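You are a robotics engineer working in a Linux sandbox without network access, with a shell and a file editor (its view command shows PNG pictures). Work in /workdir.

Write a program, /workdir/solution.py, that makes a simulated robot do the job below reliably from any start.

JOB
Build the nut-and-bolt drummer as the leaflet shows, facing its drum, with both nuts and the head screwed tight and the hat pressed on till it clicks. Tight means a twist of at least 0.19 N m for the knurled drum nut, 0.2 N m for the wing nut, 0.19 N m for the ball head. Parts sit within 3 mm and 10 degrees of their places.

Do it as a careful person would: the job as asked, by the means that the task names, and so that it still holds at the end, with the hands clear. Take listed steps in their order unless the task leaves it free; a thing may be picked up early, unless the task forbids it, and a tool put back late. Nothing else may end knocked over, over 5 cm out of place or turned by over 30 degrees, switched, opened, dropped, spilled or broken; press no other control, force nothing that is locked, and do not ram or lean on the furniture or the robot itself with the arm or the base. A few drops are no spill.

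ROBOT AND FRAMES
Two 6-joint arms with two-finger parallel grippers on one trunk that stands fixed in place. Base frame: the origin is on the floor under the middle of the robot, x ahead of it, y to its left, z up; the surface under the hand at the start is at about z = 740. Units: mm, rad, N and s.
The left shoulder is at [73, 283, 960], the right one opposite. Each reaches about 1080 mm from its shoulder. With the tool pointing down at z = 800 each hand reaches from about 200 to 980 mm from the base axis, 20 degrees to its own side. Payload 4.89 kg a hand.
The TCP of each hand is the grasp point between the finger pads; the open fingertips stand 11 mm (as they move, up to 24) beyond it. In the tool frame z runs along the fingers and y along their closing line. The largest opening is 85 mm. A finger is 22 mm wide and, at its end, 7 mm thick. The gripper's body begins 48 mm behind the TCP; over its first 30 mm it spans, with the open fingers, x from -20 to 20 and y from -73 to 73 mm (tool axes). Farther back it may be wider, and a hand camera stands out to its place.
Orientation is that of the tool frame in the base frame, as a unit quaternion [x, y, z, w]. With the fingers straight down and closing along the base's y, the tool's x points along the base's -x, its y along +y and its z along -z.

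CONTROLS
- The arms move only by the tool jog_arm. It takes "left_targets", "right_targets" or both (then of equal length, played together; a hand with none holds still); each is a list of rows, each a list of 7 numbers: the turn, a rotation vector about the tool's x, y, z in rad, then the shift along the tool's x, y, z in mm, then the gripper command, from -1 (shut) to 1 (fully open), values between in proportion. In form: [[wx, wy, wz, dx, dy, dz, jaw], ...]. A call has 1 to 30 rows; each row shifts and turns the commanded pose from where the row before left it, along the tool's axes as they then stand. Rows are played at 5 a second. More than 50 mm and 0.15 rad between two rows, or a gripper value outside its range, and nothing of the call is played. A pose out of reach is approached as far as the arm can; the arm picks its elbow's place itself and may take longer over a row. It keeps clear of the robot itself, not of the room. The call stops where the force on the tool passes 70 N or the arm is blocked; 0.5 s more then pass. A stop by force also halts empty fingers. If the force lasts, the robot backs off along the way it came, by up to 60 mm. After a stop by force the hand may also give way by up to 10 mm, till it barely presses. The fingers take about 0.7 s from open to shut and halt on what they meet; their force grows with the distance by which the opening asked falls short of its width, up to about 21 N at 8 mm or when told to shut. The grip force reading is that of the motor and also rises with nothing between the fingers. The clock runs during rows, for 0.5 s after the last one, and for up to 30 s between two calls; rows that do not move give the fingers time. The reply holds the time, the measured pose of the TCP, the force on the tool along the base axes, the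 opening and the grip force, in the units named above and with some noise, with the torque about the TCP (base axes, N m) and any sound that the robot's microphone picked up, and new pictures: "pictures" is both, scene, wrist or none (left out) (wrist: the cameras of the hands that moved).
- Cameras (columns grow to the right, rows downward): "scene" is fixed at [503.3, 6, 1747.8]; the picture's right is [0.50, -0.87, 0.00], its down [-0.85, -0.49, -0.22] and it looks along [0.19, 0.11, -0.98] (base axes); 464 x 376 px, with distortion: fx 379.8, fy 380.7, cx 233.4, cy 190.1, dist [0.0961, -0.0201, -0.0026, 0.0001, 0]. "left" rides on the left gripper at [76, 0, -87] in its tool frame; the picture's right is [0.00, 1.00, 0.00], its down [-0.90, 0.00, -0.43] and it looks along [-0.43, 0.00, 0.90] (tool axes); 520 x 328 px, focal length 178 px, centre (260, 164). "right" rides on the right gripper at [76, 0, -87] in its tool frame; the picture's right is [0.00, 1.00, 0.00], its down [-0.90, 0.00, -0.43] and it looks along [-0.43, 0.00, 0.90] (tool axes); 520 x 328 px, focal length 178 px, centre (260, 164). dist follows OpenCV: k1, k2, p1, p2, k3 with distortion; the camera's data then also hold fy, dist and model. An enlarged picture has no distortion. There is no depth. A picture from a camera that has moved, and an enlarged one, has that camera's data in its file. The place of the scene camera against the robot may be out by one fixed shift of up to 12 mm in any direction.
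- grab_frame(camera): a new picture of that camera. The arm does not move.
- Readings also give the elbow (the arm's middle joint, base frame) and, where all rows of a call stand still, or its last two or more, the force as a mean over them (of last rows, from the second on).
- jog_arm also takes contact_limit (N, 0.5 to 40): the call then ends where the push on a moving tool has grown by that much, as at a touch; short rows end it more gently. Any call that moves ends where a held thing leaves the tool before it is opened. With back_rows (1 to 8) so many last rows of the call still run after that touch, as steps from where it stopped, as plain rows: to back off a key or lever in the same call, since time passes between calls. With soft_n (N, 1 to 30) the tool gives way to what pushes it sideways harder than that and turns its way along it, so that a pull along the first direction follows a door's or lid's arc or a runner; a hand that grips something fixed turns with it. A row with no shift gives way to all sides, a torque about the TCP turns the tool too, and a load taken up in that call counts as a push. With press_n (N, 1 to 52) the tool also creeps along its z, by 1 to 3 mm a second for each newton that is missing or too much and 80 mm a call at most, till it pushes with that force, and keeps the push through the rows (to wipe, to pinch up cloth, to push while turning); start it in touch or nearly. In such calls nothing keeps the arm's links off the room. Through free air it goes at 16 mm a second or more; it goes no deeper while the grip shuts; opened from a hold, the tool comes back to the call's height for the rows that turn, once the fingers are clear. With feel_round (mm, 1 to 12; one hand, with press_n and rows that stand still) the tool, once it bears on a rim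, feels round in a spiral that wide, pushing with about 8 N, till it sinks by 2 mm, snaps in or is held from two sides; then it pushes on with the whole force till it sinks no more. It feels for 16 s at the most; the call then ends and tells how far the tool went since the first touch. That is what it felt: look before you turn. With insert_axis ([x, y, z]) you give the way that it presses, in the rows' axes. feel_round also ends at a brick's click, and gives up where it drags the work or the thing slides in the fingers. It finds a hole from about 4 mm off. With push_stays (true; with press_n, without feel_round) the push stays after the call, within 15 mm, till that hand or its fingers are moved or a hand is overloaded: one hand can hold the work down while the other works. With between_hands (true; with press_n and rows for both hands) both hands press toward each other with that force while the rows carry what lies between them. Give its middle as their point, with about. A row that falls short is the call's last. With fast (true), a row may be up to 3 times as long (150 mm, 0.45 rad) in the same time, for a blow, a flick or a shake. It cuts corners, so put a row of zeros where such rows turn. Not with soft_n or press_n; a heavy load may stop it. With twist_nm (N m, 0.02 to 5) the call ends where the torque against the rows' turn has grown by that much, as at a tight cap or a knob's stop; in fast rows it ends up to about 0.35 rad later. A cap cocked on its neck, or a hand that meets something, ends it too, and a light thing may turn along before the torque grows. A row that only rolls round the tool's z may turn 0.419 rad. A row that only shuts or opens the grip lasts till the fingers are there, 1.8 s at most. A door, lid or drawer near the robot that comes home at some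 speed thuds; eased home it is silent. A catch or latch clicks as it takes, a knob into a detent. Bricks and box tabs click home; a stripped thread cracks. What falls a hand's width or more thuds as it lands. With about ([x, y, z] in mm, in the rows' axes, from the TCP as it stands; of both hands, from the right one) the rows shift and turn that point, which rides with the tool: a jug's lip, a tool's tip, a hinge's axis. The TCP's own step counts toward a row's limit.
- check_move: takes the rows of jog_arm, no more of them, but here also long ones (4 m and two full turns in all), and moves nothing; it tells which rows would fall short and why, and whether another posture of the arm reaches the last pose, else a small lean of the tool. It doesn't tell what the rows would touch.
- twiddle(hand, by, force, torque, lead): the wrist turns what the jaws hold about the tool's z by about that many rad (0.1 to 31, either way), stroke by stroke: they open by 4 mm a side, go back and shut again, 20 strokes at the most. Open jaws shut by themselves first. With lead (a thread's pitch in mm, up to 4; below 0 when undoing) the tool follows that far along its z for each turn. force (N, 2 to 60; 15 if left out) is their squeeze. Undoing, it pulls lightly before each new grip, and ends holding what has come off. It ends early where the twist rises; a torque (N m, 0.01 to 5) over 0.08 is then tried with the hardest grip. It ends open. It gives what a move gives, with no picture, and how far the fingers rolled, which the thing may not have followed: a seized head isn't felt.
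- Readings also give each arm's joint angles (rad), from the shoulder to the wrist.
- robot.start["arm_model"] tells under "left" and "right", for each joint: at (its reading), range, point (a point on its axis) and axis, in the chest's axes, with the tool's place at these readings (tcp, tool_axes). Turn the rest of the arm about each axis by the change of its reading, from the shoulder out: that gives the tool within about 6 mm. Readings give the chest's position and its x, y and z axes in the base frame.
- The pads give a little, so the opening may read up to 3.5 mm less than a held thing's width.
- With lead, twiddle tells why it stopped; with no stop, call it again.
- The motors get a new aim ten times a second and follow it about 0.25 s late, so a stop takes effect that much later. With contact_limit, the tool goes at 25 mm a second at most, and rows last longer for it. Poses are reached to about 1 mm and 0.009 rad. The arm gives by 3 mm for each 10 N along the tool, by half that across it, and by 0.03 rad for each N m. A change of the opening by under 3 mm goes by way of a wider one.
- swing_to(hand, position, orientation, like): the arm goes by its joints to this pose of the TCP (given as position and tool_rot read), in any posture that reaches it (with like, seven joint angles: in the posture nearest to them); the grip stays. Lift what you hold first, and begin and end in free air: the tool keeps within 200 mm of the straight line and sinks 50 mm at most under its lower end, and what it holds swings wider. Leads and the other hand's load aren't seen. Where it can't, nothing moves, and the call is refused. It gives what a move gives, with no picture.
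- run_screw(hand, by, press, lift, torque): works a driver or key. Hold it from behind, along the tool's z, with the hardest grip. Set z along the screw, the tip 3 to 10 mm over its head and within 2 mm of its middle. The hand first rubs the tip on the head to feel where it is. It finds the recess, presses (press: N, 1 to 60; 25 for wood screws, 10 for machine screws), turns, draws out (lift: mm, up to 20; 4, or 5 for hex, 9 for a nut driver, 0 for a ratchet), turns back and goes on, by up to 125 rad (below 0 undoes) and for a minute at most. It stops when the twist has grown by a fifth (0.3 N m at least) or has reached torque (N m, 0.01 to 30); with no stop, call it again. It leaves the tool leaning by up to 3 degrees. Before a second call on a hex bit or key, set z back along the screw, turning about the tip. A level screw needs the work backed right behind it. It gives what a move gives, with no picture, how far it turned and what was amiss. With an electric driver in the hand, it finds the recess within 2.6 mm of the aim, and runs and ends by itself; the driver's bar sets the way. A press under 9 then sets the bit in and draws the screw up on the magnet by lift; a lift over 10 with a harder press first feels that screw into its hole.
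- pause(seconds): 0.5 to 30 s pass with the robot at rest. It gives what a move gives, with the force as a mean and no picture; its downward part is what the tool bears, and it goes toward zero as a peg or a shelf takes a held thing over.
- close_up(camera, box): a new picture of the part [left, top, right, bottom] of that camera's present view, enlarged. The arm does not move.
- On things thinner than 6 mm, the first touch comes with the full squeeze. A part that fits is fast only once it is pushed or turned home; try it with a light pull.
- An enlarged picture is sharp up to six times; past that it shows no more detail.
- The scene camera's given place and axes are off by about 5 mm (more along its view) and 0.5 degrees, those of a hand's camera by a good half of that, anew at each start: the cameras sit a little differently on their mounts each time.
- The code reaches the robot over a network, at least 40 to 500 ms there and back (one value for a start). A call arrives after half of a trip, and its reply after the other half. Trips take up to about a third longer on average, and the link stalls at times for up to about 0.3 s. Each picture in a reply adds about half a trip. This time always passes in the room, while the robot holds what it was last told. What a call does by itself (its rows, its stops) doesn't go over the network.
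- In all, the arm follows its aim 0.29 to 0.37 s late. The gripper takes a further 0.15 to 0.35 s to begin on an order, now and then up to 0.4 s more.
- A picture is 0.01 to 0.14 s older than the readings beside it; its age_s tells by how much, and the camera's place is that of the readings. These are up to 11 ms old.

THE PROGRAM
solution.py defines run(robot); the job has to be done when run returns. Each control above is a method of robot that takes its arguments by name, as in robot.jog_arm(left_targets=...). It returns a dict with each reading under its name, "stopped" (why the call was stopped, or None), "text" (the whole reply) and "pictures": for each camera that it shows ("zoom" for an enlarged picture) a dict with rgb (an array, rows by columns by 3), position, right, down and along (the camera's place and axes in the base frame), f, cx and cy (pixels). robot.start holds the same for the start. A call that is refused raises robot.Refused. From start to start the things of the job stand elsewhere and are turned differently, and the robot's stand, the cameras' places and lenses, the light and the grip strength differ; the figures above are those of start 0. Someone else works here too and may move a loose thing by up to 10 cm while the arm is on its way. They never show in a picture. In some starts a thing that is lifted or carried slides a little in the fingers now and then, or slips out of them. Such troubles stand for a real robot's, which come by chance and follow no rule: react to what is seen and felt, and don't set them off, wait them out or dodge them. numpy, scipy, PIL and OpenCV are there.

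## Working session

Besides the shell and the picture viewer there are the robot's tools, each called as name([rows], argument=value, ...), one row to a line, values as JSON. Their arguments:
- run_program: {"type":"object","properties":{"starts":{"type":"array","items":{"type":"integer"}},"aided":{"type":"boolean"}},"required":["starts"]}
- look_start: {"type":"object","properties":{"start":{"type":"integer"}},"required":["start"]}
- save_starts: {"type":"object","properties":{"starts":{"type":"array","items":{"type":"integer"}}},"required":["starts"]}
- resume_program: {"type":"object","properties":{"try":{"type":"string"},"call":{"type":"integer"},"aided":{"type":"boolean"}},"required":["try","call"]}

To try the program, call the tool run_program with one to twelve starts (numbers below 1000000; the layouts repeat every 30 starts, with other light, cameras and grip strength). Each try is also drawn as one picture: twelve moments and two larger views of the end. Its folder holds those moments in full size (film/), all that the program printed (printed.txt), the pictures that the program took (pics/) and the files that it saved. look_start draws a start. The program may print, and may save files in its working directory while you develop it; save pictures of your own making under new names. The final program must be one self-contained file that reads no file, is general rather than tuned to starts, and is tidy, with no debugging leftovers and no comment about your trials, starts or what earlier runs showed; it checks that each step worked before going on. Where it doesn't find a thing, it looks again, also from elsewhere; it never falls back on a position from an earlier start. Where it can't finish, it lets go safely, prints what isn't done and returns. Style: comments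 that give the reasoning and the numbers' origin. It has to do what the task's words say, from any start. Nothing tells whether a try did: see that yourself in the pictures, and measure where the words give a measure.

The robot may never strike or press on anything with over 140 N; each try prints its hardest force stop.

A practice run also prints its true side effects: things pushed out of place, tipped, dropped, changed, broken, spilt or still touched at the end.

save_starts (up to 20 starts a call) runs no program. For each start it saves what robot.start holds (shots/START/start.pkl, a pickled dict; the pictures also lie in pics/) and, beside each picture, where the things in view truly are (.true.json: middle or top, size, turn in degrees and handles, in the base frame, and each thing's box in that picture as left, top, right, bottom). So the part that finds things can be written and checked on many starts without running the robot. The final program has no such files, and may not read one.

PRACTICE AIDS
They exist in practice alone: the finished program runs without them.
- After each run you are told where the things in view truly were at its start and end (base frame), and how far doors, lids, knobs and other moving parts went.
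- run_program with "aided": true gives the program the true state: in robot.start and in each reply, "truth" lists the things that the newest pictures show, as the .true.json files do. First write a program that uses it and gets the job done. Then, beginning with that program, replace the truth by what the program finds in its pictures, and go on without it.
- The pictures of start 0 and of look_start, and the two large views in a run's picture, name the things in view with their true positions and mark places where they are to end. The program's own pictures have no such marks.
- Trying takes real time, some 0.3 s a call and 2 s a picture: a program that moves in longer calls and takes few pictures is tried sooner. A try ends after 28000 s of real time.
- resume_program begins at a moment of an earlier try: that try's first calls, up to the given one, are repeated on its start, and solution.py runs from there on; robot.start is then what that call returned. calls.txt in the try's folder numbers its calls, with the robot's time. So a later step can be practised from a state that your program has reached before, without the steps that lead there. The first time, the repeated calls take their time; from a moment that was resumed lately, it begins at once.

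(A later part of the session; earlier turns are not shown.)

```bash
cd /workdir && ls && ls src dev && wc -l src/*.py && cat build.sh
```

```text
__pycache__
bak
build.sh
cl.sh
dev
lg.sh
mont.py
pics
runs
shots
solution.py
src
start0
dev:
cams.pkl
cams7.pkl
collect.py
ed.py
id0.pkl
id1.pkl
lib0.py
m2.py
m3.py
m_base.py
m_cal.py
m_parts.py
poses.pkl
rec.py
sites.py
t.py
t_id.py
t_id2.py
t_plan.py
t_search.py
tools.py
truth.py
v1.py
x1.py
x2.py
x3.py
x4.py

src:
a_geometry.py
b_shape.py
c_parts.py
d_vision.py
d_z_search.py
e_arm.py
f_bench.py
g_grasp.py
h_scout.py
i_build.py
   87 src/a_geometry.py
  221 src/b_shape.py
  200 src/c_parts.py
  206 src/d_vision.py
  117 src/d_z_search.py
  337 src/e_arm.py
  135 src/f_bench.py
  158 src/g_grasp.py
  169 src/h_scout.py
  226 src/i_build.py
 1856 total
#!/bin/bash
# usage: build.sh [extra dev files]; no args = final program (lines ending in #DEV are dropped)
cd /workdir; if [ $# -gt 0 ]; then echo 'import os; os.environ["OPENBLAS_NUM_THREADS"]="1"' > solution.py; cat src/*.py "$@" >> solution.py; else cat src/*.py | grep -v '#DEV$' > solution.py; fi
python3 -m py_compile solution.py; date
```

```bash
cd /workdir && cat src/i_build.py
```

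```text
# ----------------------------------------------------------------------------
# Building.
# ----------------------------------------------------------------------------

TOUCH = 4.0         # N that count as a touch: well over the force noise of 0.6 N
PITCH = 1.0         # mm a turn: the posts are M6
ROLL = 2.8          # rad that the wrist rolls either way from the middle of its range of 3.05


class Mishap(Exception):
    """A part isn't where it should be by now, and has to be looked for again."""


class Builder(Scout):

    def __init__(self, robot):
        super().__init__(robot)
        self.hold = None        # the tool's pose in the frame of the part in hand

    def prepare(self, part):
        """Find the part, bring the handier arm to it and plan the grasp."""
        bench, near = self.bench, self.arm.pose[:3, 3]
        for lean in (Z, Z, heading(230 * DEG, 22 * DEG), heading(130 * DEG, 22 * DEG), None):
            if part in bench.loose:
                near = part.middle(bench.loose[part])
                plans = [(plan.cost + 0.5 * (arm is not self.arm), arm.side, arm)
                         for arm in self.arms if (plan := plan_grasp(arm, bench, part))]
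                self.use(min(plans)[2] if plans else self.nearer_arm(near))
                if self.inspect(part):
                    break
            if lean is None:
                raise Trouble(f"the {part.name} is nowhere to be seen")
            self.survey(near, lean)
            near = None
        plan = plan_grasp(self.arm, bench, part)
        if plan is None:
            raise Trouble(f"no hand can get hold of the {part.name}")
        log('plan', self.arm.side, round(plan.cost, 2), plan.width, plan.opening, 'final', plan.final, 'lean', angle((bench.loose[part] @ plan.hold)[:3, 2], -Z) // DEG, angle((plan.goal @ plan.hold)[:3, 2], -Z) // DEG, 'tip', apply(plan.hold, Z * fingertip(plan.width)), 'goal', plan.goal[:3, 3]) #DEV
        return plan

    def look_at(self, part, T, margin=8):
        return [self.arm.look(part.middle(T) + (part.shape.radius + margin) * BALL, self.bench.things(but=part))]

    def check_grip(self, plan):
        # The pads give, so that the opening reads up to 3.5 mm less than the width.
        if not -4.5 < self.arm.opening - plan.width < 3:
            raise Mishap(f"the fingers are {self.arm.opening:.0f} mm apart, not {plan.width:.0f}")

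    def pick(self, part, plan):
        arm, bench = self.arm, self.bench
        arm.aim = plan.opening
        T = bench.loose[part]
        arm.travel(T @ plan.hold @ shift(-BACK_OFF * Z), bench.relief())
        views = self.look_at(part, T)
        seen = fit(part.shape, T, views, prior=(T, stiffness(1 * DEG, 0.4)))
        log('last look', views[0].file, round(support(part.shape, seen, views), 2), part.middle(seen) - part.middle(T)) #DEV
        if support(part.shape, seen, views) < 0.2:
            raise Mishap("it no longer lies where it was measured")
        T = shift(part.middle(seen) - part.middle(T)) @ T
        arm.go(T @ plan.hold, 4, contact_limit=TOUCH)
        if np.linalg.norm((arm.pose - T @ plan.hold)[:3, 3]) > 3:
            raise Mishap("the fingers met something on their way in")
        arm.grip(max(0, plan.width - 10))
        # The pads centre the part between them; the other ways it stays where it lay.
        self.hold = plan.hold @ shift(apply(inverse(T @ plan.hold), arm.pose[:3, 3]) * (1, 0, 1))
        self.check_grip(plan)
        arm.go(shift(20 * Z) @ arm.commanded, 7, rest=0)
        self.check_grip(plan)
        arm.load = apply(inverse(self.hold), part.cloud)
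        del bench.loose[part]

    def carry(self, plan, T):
        try:
            self.arm.travel(T @ self.hold, self.bench.relief())
        finally:
            self.check_grip(plan)

    def see_held(self, part):
        """Measure how the part sits in the fingers, and return its pose."""
        arm = self.arm
        T = arm.pose @ inverse(self.hold)
        views = self.look_at(part, T)
        axes = np.kron(np.eye(2), arm.pose[:3, :3])
        prior = (T, axes @ stiffness(np.array([0.3, 1.5, 1]) * DEG, np.array([1, 0.3, 0.5])) @ axes.T)
        options = [fit(part.shape, start, views, prior=prior) for start in (T, shake(part.shape, T, views, 3))]
        scores = [support(part.shape, option, views) for option in options]
        seen = options[np.argmax(scores + np.array([0.03, 0]))]
        log('held', views[0].file, np.round(scores, 2), 'tool shift', (part.middle(seen) - part.middle(T)) @ arm.pose[:3, :3], 'turn', rotvec_of(seen @ inverse(T)) @ arm.pose[:3, :3] / DEG) #DEV
        show(views[0], [(part.shape, seen)]) #DEV
        self.hold = inverse(seen) @ arm.pose
        return seen

    def see_base(self, blockers=()):
        arm, bench = self.arm, self.bench
        views = [arm.look(apply(bench.base, 1.1 * bench.base_shape.corners), [*bench.assembly(), *blockers])]
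        T = fit(bench.base_shape, bench.base, views, (2, 1.5, 1, 1), (bench.base, STANDING))
        log('base', views[0].file, round(support(bench.base_shape, T, views), 2), (T - bench.base)[:3, 3], rotvec_of(T @ inverse(bench.base)) / DEG) #DEV
        bench.base = self.base_seen_by[arm] = T

    def height_over(self, seat):
        return (inverse(self.bench.base @ seat) @ self.arm.pose @ inverse(self.hold))[2, 3]

    def thread(self, part, plan, seat, end):
        """Bring the part down its post till it is end mm over its seat."""
        arm, bench = self.arm, self.bench

        def at(height, aside=np.zeros(3)):
            return shift(aside) @ bench.base @ seat @ shift(height * Z) @ self.hold

        self.carry(plan, bench.base @ seat @ shift(Z * (part.reach + 12)))
        self.see_base([(part.shape, self.see_held(part))])
        arm.go(at(part.reach + 3), 5, contact_limit=TOUCH)
        for tries in range(10):
            self.check_grip(plan)
            T = self.see_held(part)
            self.see_base([(part.shape, T)])
            log('miss', apply(inverse(bench.base @ seat) @ T, Z * part.mouth), rotvec_of(inverse(bench.base @ seat) @ T) / DEG) #DEV
            aside = 0.4 * np.sqrt(max(0, tries - 1)) * heading(2.4 * tries)
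            height = self.height_over(seat)
            arm.go(at(height, aside), 2, rest=0)
            while True:
                arm.go(at(end, aside), 3.5, rest=1, contact_limit=1.5 * TOUCH)
                before, height = height, self.height_over(seat)
                log('lowered to', round(height, 1), 'of', end, arm.force) #DEV
                if height < end + 1.5:
                    return
                if height > before - 1:
                    break
            arm.go(at(height + 2.5), 3)
        raise Trouble(f"the {part.name} won't go down its post")

    def release(self, opening):
        arm = self.arm
        arm.grip(opening)
        arm.load = None
        arm.go(arm.commanded @ shift(-BACK_OFF * Z), 8)

    def screw(self, part, seat, height):
        """Run the part, which is held on its post's tip, down the thread and tighten it."""
        arm, bench = self.arm, self.bench
        frame, width, length, _ = part.pinches[0]
        hold = frame @ shift(Z * (max(2.5 - frame[2, 3], -length / 2 - 8) + fingertip(width))) @ DOWN
        clear = 2 * np.hypot(*part.cloud[:, :2].T).max() + 8

        def nut(turned):
            return bench.base @ seat @ shift(Z * max(0, height - PITCH * turned / (2 * np.pi))) @ turn(-Z * turned)

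        turned = ROLL - arm.roll(arm.pose)
        arm.play([nut(a) @ self.hold for a in np.linspace(0, turned, int(turned / 0.13) + 2)], 0, twist_nm=0.12)
        snug = False
        for _ in range(22):
            arm.grip(clear)
            back = (arm.roll(nut(turned) @ hold) + ROLL) % (2 * np.pi)
            hold = hold @ turn(-Z * (back // np.pi * np.pi if part.fold else back))
            arm.spin(arm.roll(nut(turned) @ hold) - arm.roll(arm.commanded), 0.41)
            self.see_base([(part.shape, nut(turned))])
            arm.go(nut(turned) @ hold, rest=0)
            arm.grip(0 if snug else width - 5)
            tru(self, part.name, 'base') #DEV
            start = arm.roll(arm.pose)
            left = height * 2 * np.pi / PITCH - turned - (ROLL - start)
            stopped = arm.spin(ROLL - start, 0.05 if snug else 0.41 if left > 2 else 0.2, rest=0,
                               twist_nm=1.5 * part.twist if snug else 0.11)["stopped"]
            turned += arm.roll(arm.pose) - start
            log('stroke', round(turned / 2 / np.pi, 2), stopped, arm.torque) #DEV
            if snug and stopped:
                self.experiment(part, clear) #DEV
                self.release(clear)
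                return seat @ turn(-Z * turned)
            snug = bool(stopped)
        raise Trouble(f"the {part.name} doesn't get tight")

    def press(self, part):
        for force in (10, 20, 30, 40, 50):
            reply = self.arm.play([], 6, press_n=force)
            log('press', force, self.arm.pose[:3, 3], {k: v for k, v in reply.items() if 'left' not in k and 'right' not in k and k != 'text'}) #DEV
            tru(self, part.name, 'base') #DEV
            if "click" in reply["text"]:
                return

    def mount(self, part, plan):
        arm, bench = self.arm, self.bench
        seat = inverse(bench.base) @ plan.goal
        end, seat[2, 3] = seat[2, 3] - part.seat, part.seat
        if part.twist:
            seat = seat @ turn(Z * (arm.roll(plan.goal @ plan.hold) + 1.2))
            self.thread(part, plan, seat, part.reach - 1.5)
            seat = self.screw(part, seat, part.reach - 1.2)
        elif part.snaps:
            self.thread(part, plan, seat, part.reach - 1.5)
            self.press(part)
            self.release(plan.opening)
        else:
            self.thread(part, plan, seat, end)
            self.release(plan.opening)
        T = bench.base @ seat
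        views = self.look_at(part, T)
        seen = fit(part.shape, shake(part.shape, T, views, 2), views, prior=(T, stiffness(1.5 * DEG, np.array([.3, .3, 2]))))
        log('seated', views[0].file, round(support(part.shape, seen, views), 2), (inverse(T) @ seen)[:3, 3], rotvec_of(inverse(T) @ seen) / DEG) #DEV
        show(views[0], [(part.shape, seen)]) #DEV
        tru(self, part.name, 'base') #DEV
        bench.built[part] = seat

    def set_down(self, part, plan):
        self.carry(plan, shift(20 * Z) @ plan.goal)
        self.see_held(part)
        self.arm.go(shift(12 * Z) @ plan.goal @ self.hold, 5, rest=0)
        self.arm.go(shift(-Z) @ plan.goal @ self.hold, 3, contact_limit=TOUCH)
        self.release(plan.opening)
        self.bench.loose[part] = plan.goal

    def install(self, part):
        for _ in range(10):
            plan = self.prepare(part)
            try:
                self.pick(part, plan)
                if plan.final:
                    return self.mount(part, plan)
                self.set_down(part, plan)
            except Mishap as mishap:
                print(f"{part.name}: {mishap}; looking for it again")
                log('MISHAP', part.name, mishap) #DEV
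                self.release(plan.opening)
        raise Trouble(f"the {part.name} got away too often")
```

```bash
cd /workdir && cat src/e_arm.py
```

```text
# ----------------------------------------------------------------------------
# The arms.
# ----------------------------------------------------------------------------

DOWN = pose(np.diag([-1.0, 1, -1]))     # fingers down, the camera on the robot's side
OPEN = 85.0


class Trouble(Exception):
    """A step didn't work."""


class Kinematics:
    """Closed-form joint angles of one arm, in the posture that it starts in."""

    def __init__(self, model, chest):
        point, axis, tcp = np.array(model["point"]), np.array(model["axis"]), np.array(model["tcp"])
        # The right arm is the mirror image of the left one, so all is worked out for the left.
        self.mirror = np.diag([1, np.sign(point[0, 1]), 1, 1])
        self.pivot = apply(self.mirror, point[0] + chest)
        self.offset = abs((tcp - point[0]) @ axis[1])
        self.upper, self.fore = (np.linalg.norm(np.cross(point[b] - point[a], axis[1]))
                                 for a, b in ((1, 3), (3, 4)))
        self.link = abs((tcp - point[4]) @ axis[5])
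        self.tool = np.linalg.norm(np.cross(tcp - point[5], axis[5]))
        self.range = np.delete(model["range"], 2, 0)
        # The elbow keeps off its stretched singularity and off the fold where the hand meets the arm.
        self.range[2] = 0.1, 2.66

    def solve(self, T, roomy=False):
        """The six angles and points along the wrist and forearm, or None out of reach.

        A roomy pose leaves the joints enough play for small corrections.
        """
        T = self.mirror @ T @ self.mirror
        x, z = T[:3, 0], T[:3, 2]
        wrist = T[:3, 3] - self.tool * z - self.pivot
        distance = np.hypot(*wrist[:2])
        if distance < 1.5 * self.offset:
            return None
        pan = np.arctan2(wrist[1], wrist[0]) + np.arcsin(self.offset / distance)
        ahead, aside = heading(pan), heading(pan + np.pi / 2)
        link = unit(np.cross(z, aside))
        inner = wrist - self.link * link
        u, v = inner @ ahead, inner[2]
        cos = (u * u + v * v - self.upper ** 2 - self.fore ** 2) / (2 * self.upper * self.fore)
        if abs(cos) > 1 or abs(z @ aside) > 0.95:
            return None
        elbow = np.arccos(cos)
        lift = np.arctan2(u, v) - np.arctan2(self.fore * np.sin(elbow), self.upper + self.fore * cos)
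        q = np.array([-pan, lift, elbow, lift + elbow - np.arctan2(-link[2], link @ ahead),
                      np.pi / 2 + np.arcsin(z @ aside), np.arctan2(np.cross(link, x) @ z, -link @ x)])
        if (q < self.range[:, 0] + roomy * np.array([.04, .04, .2, .04, .04, .1])).any() \
                or (q > self.range[:, 1] - roomy * np.array([.04, .04, .04, .04, .04, .1])).any():
            return None
        back = -(ahead * np.sin(lift + elbow) + Z * np.cos(lift + elbow))
        end = inner + self.offset * aside
        spine = [wrist + 60 * z, wrist, (wrist + inner) / 2, inner, (inner + end) / 2,
                 *(end + back * d for d in (0, 70, 140, 210))]
        return q, apply(self.mirror, np.array(spine) + self.pivot)

    def orientation(self, q):
        """The tool's orientation at the joint angles q."""
        T = turn(-Z * q[0]) @ turn(Y * (q[1] + q[2] - q[3])) @ turn(X * (q[4] - np.pi / 2)) \
            @ turn(Z * q[5]) @ DOWN
        return self.mirror @ T @ self.mirror


def fingertip(opening):
    """How far the fingertips stand beyond the TCP: they swing on 57 mm links, from 11 to 24 mm."""
    return np.sqrt(57.0 ** 2 - (opening / 2 - 5.5) ** 2) - 32.6


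def finger_boxes(opening):
    """Boxes (x0, x1, y0, y1, z0, z1) round the +y finger: pad, its backing, then the linkage."""
    y, z = opening / 2, fingertip(opening)
    return [(-11, 11, y, y + 7.5, z - 38, z),
            (-8, 8, y + 7, y + 14.5, z - 25, z - 6),
            (-8, 8, y + 7, y + 18, z - 40, z - 25),
            (-20, 20, y + 1.5, y + 15, z - 55, z - 39),
            (-14, 14, y + 7, y + 31, z - 58, z - 42),
            (-20, 20, 0, max(63, y + 31), -95, -48)]


def box_skin(box, spacing):
    axes = [np.linspace(a, b, int(np.ceil((b - a) / spacing)) + 1) for a, b in np.reshape(box, (3, 2))]
    points = lattice(*axes)
    return points[((points == box[::2]) | (points == box[1::2])).any(1)]


def both_fingers(points):
    return np.vstack([points, points * (1, -1, 1)])


# The hand behind the fingers, measured in a picture from the other hand: the round
# housing, the camera, its stalk and the small box opposite.
HOUSING = np.vstack([
    [38 * heading(a) + z * Z for a in np.arange(0, 6.2, 0.24) for z in np.arange(-80, -200, -9)],
    box_skin((61, 97, -15, 15, -112, -77), 8), box_skin((36, 65, -6, 6, -120, -98), 8),
    box_skin((-54, -29, -22, 22, -118, -76), 8)])
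LINK_BALL = 55 * sphere_points(50)      # the wrist and the forearm are about 100 mm thick


@lru_cache(maxsize=None)
def finger_clouds(opening):
    """Points on the slim ends of the fingers, and on their linkage."""
    boxes = finger_boxes(opening)
    return (both_fingers(np.vstack([box_skin(b, 2.5) for b in boxes[:3]])),
            both_fingers(np.vstack([box_skin(b, 5.5) for b in boxes[3:]])))


class Relief:
    """The height of the table and all on it, in 1 mm cells, to keep the arms clear of it."""

    CORNER, CELLS = np.array([100, -800]), (1250, 1700)

    def __init__(self, heights):
        self.heights = heights
        self._widened = {}

    @classmethod
    def level(cls, z):
        return cls(np.full(cls.CELLS, z, np.float32))

    def cells(self, points):
        row, column = ((points[..., k] + (0.5 - self.CORNER[k])).astype(int) for k in (0, 1))
        return row * self.CELLS[1] + column

    def raised(self, points):
        """A copy that reaches up to these points."""
        heights = self.heights.copy()
        np.maximum.at(heights.ravel(), self.cells(points).clip(0, heights.size - 1), points[:, 2].astype(np.float32))
        return Relief(heights)

    def height(self, points, margin=0):
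        """The greatest height within margin mm of each point."""
        if margin not in self._widened:
            form = cv2.MORPH_ELLIPSE if 1 < margin < 10 else cv2.MORPH_RECT
            self._widened[margin] = cv2.dilate(
                self.heights, cv2.getStructuringElement(form, (2 * margin + 1,) * 2))
        return self._widened[margin].take(self.cells(points), mode="clip")

    def gap(self, points, margin=0):
        return (points[:, 2] - self.height(points, margin)).min()


class Arm:
    """One arm with its gripper and its camera."""

    CAMERA = pose(np.array([[0, 1, 0], [-0.903, 0, -0.43], [-0.43, 0, 0.903]]).T, (76.3, 0, -86.4))
    PICTURE = np.array([520, 328])

    def __init__(self, robot, side):
        self.robot, self.side = robot, side
        self.kinematics = Kinematics(robot.start["arm_model"][side], robot.start["chest position"])
        self.focal = robot.start["pictures"][side]["f"]
        self.correction = np.eye(4)     # from the camera's given pose to its true one
        self.aim = OPEN                 # the opening asked for
        self.load = None                # points of what is held, in the tool frame
        self.read(robot.start)
        self.commanded = self.pose      # the pose that the next row starts from
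        # The camera's given place and the tool's reading differ by a fixed shift of a millimetre or two.
        self.bias = robot.start["pictures"][side]["position"] - (self.pose @ self.CAMERA)[:3, 3]

    def read(self, reply):
        def value(name):
            return np.array(reply[f"{self.side}_{name}"])
        self.pose = pose(Rotation.from_quat(value("tool_rot")).as_matrix(), value("position"))
        self.joints = np.delete(value("joint angles"), 2)
        self.opening = float(value("opening"))
        self.force, self.torque = value("wrist_force"), value("wrist_torque")
        return reply

    def fits(self, T, relief, openings=None, spare=0, load=None, roomy=True):
        """Whether the arm reaches T and is clear of the relief there, with spare mm in hand."""
        if load is not None and relief.gap(apply(T, load), spare) < spare:
            return False
        # The margins grow with the distance from the fingertips, as the hand's model gets rougher.
        for opening in openings or (self.opening,):
            tips, linkage = finger_clouds(round(opening))
            if relief.gap(apply(T, tips), 1 + spare) < 0.5 + spare \
                    or relief.gap(apply(T, linkage), 3 + spare) < 2 + spare:
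                return False
        if relief.gap(apply(T, HOUSING), 6 + spare) < 4 + spare:
            return False
        solution = self.kinematics.solve(T, roomy)
        return solution is not None and relief.gap((solution[1][:, None] + LINK_BALL).reshape(-1, 3), 15) > 5

    def rows(self, path):
        jaw = float(np.clip(self.aim / OPEN * 2 - 1, -1, 1))
        steps = (inverse(a) @ b for a, b in zip([self.commanded, *path], path))
        return [[*rotvec_of(step).tolist(), *step[:3, 3].tolist(), jaw] for step in steps]

    def play(self, path, rest=2, **options):
        """Follow a list of poses, then stand for some rows, since the arm lags its aim."""
        path = [*path, *[path[-1] if len(path) else self.commanded] * rest]
        rows = self.rows(path)
        for first in range(0, len(rows), 30):
            reply = self.read(self.robot.jog_arm(**{f"{self.side}_targets": rows[first:first + 30]}, **options))
            if reply["stopped"]:
                break
        self.reckon([self.commanded, *path] if reply["stopped"] else path[-1:] * 2)
        if "is now the measured" in reply["text"]:
            self.commanded = self.pose
        return reply

    def reckon(self, path):
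        """Keep track of the commanded pose, which a call leaves somewhere on its path.

        The hand lands up to 0.7 mm off it, anew with each move; counting rows from
        the reading would add one such error to the next.
        """
        def distance(T):
            return np.linalg.norm((T - self.pose) * (60, 60, 60, 1))
        T = min((T for a, b in zip(path, path[1:]) for T in [a, *self.line(a, b, 0.2, 0.005)]), key=distance)
        share = 0.15 if distance(T) < 3 else 1      # so far off, the robot has set it anew
        self.commanded = moved(T, T[:3, 3], share * np.r_[rotvec_of(self.pose @ inverse(T)), (self.pose - T)[:3, 3]])

    def line(self, a, b, step=45.0, turn_step=0.14):
        """Poses along the straight way from a to b, within a row's limits."""
        way, rotvec = b[:3, 3] - a[:3, 3], rotvec_of(b @ inverse(a))
        n = int(max(1, np.ceil(np.linalg.norm(way) / step), np.ceil(np.linalg.norm(rotvec) / turn_step)))
        return [shift(way * k / n) @ turn_about(a[:3, 3], rotvec * k / n) @ a for k in range(1, n + 1)]

    def sweep(self, a, b):
        """As line, but turning the way the joints do, so that the wrist stays in its range."""
        ends = [self.kinematics.solve(T) for T in (a, b)]
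        if any(end is None for end in ends):
            return None
        for n in itertools.count(int(np.linalg.norm(b[:3, 3] - a[:3, 3]) / 49) + 1):
            path = [shift(a[:3, 3] + t * (b - a)[:3, 3])
                    @ self.kinematics.orientation(ends[0][0] + t * (ends[1][0] - ends[0][0]))
                    for t in np.arange(1, n) / n] + [b]
            if all(np.trace(p[:3, :3].T @ q[:3, :3]) > 1 + 2 * np.cos(0.147)
                   for p, q in zip([a, *path], path)):
                return path

    def go(self, T, step=45.0, **options):
        return self.play(self.line(self.commanded, T, step), **options)

    def route(self, T, relief):
        """A clear way to T: up as far as needed, across, and down."""
        def lifted(end, z):
            higher = shift(Z * max(0, z - end[2, 3])) @ end
            return higher if self.kinematics.solve(higher, roomy=True) else end

        start, a, b = self.commanded, self.commanded, T
        for z in min(start[2, 3], T[2, 3]) + np.arange(0, 400, 15):
            a, b = lifted(a, z), lifted(b, z)
            across = self.sweep(a, b)
            if across is None:
                continue
            checks = [p for u, v in zip([a, *across], across) for p in self.line(u, v, 16)]
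            if all(self.fits(p, relief, (self.opening, max(self.opening, self.aim)), 8, self.load, False)
                   for p in [a, *checks]):
                # A still row at each corner keeps the lagging arm from cutting it.
                return (self.line(start, a) + [a] if a[2, 3] > start[2, 3] else []) + across \
                    + ([b] + self.line(b, T, 30) if b[2, 3] > T[2, 3] else [])
        return None

    def travel(self, T, relief):
        for _ in range(3):
            path = self.route(T, relief)
            if path is None:
                raise Trouble(f"the {self.side} hand has no clear way")
            stopped = self.play(path)["stopped"]
            if stopped:
                raise Trouble(f"the {self.side} hand was stopped on its way: {stopped}")
            if np.linalg.norm((self.pose - T)[:3, 3]) < 5:
                return
        raise Trouble(f"the {self.side} hand falls short")

    def grip(self, opening):
        self.aim = opening
        return self.play([], 1)

    def roll(self, T):
        """How far the wrist is rolled about the tool's z from the middle of its range, at an upright pose."""
        wrist = apply(self.kinematics.mirror, T[:3, 3]) - self.kinematics.pivot
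        pan = np.arctan2(wrist[1], wrist[0]) + np.arcsin(self.kinematics.offset / np.hypot(*wrist[:2]))
        return (self.kinematics.mirror[1, 1] * pan - np.arctan2(T[1, 0], T[0, 0])) % (2 * np.pi) - np.pi

    def spin(self, by, step, **options):
        """Roll about the tool's z, by step rad a row at most."""
        return self.play([self.commanded @ turn(Z * a) for a in np.linspace(0, by, int(abs(by) / step) + 2)[1:]],
                         **options)

    def look(self, points=None, blockers=()):
        """A picture, enlarged as far as still shows the points."""
        if points is None:
            picture = self.robot.grab_frame(camera=self.side)["pictures"][self.side]
        else:
            q = apply(inverse(self.pose @ self.CAMERA @ self.correction), points)
            pixels = np.clip(self.PICTURE / 2 + self.focal * q[:, :2] / np.maximum(q[:, 2:], 1),
                             0, self.PICTURE)
            half = np.clip((np.ptp(pixels, axis=0) / self.PICTURE).max(), 1 / 6, 1) * self.PICTURE / 2
            middle = np.clip((pixels.min(0) + pixels.max(0)) / 2, half, self.PICTURE - half)
            box = np.r_[middle - half, middle + half].round(2).tolist()
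            picture = self.robot.close_up(camera=self.side, box=box)["pictures"]["zoom"]
        return View(picture, self.bias, self.correction, [(Fingers(self.opening), self.pose), *blockers])

    def viewpoint(self, target, direction, distance, relief, yaw=None):
        """The handiest pose from which the camera sees target from about that direction."""
        now = np.arctan2(-self.pose[1, 0], -self.pose[0, 0])
        yaws = np.arange(-3, 4) * 30 * DEG if yaw is None else yaw * np.array([1, 0.8, 0.6])
        home = unit(apply(self.kinematics.mirror, self.kinematics.pivot) + 500 * Z - target)
        options = []
        # Rows 55 to 150 of the picture are well clear of the fingers and of its border.
        for rank, way in enumerate([direction, unit(direction + 0.4 * Z), unit(direction + 0.5 * home),
                                    unit(direction + 1.5 * home), unit(direction + 2 * Z), home]):
            for roll, col, row in itertools.product(yaws, (-0.6, -0.3, 0, 0.3, 0.6), (-0.6, -0.35, -0.08)):
                T = turn(Z * roll) @ DOWN
                lean = swing(T[:3, :3] @ self.CAMERA[:3, :3] @ (col, row, 1), -way)
                T = turn(lean) @ T
                T = shift(target + distance * way - apply(T, self.CAMERA[:3, 3])) @ T
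                options.append((2 * rank + np.linalg.norm(lean) + 0.5 * abs(col) + 0.5 * abs(row + 0.35)
                                + (0.3 * abs(roll - now) + 0.2 * abs(roll) if yaw is None
                                   else 2 * abs(roll - yaw)), T))
        for _, T in sorted(options, key=lambda option: option[0]):
            if self.fits(T, relief, (self.opening, max(self.opening, self.aim)), 10, self.load):
                return T
        return None


class Fingers:
    """The hand's own fingers, as something that blocks its camera's sight."""

    def __init__(self, opening):
        boxes = np.reshape(finger_boxes(opening), (-1, 3, 2)) + (-0.4, 0.4)
        self.boxes = np.vstack([boxes, boxes * np.array([1, -1, 1])[:, None]])

    def hides(self, points, eye):
        t = (self.boxes[:, None] - eye[:, None]) / (points - eye + 1e-9)[:, :, None]
        enter, leave = t.min(3).max(2), t.max(3).min(2)
        return ((enter < leave) & (enter < 1) & (leave > 0)).any(0)
```

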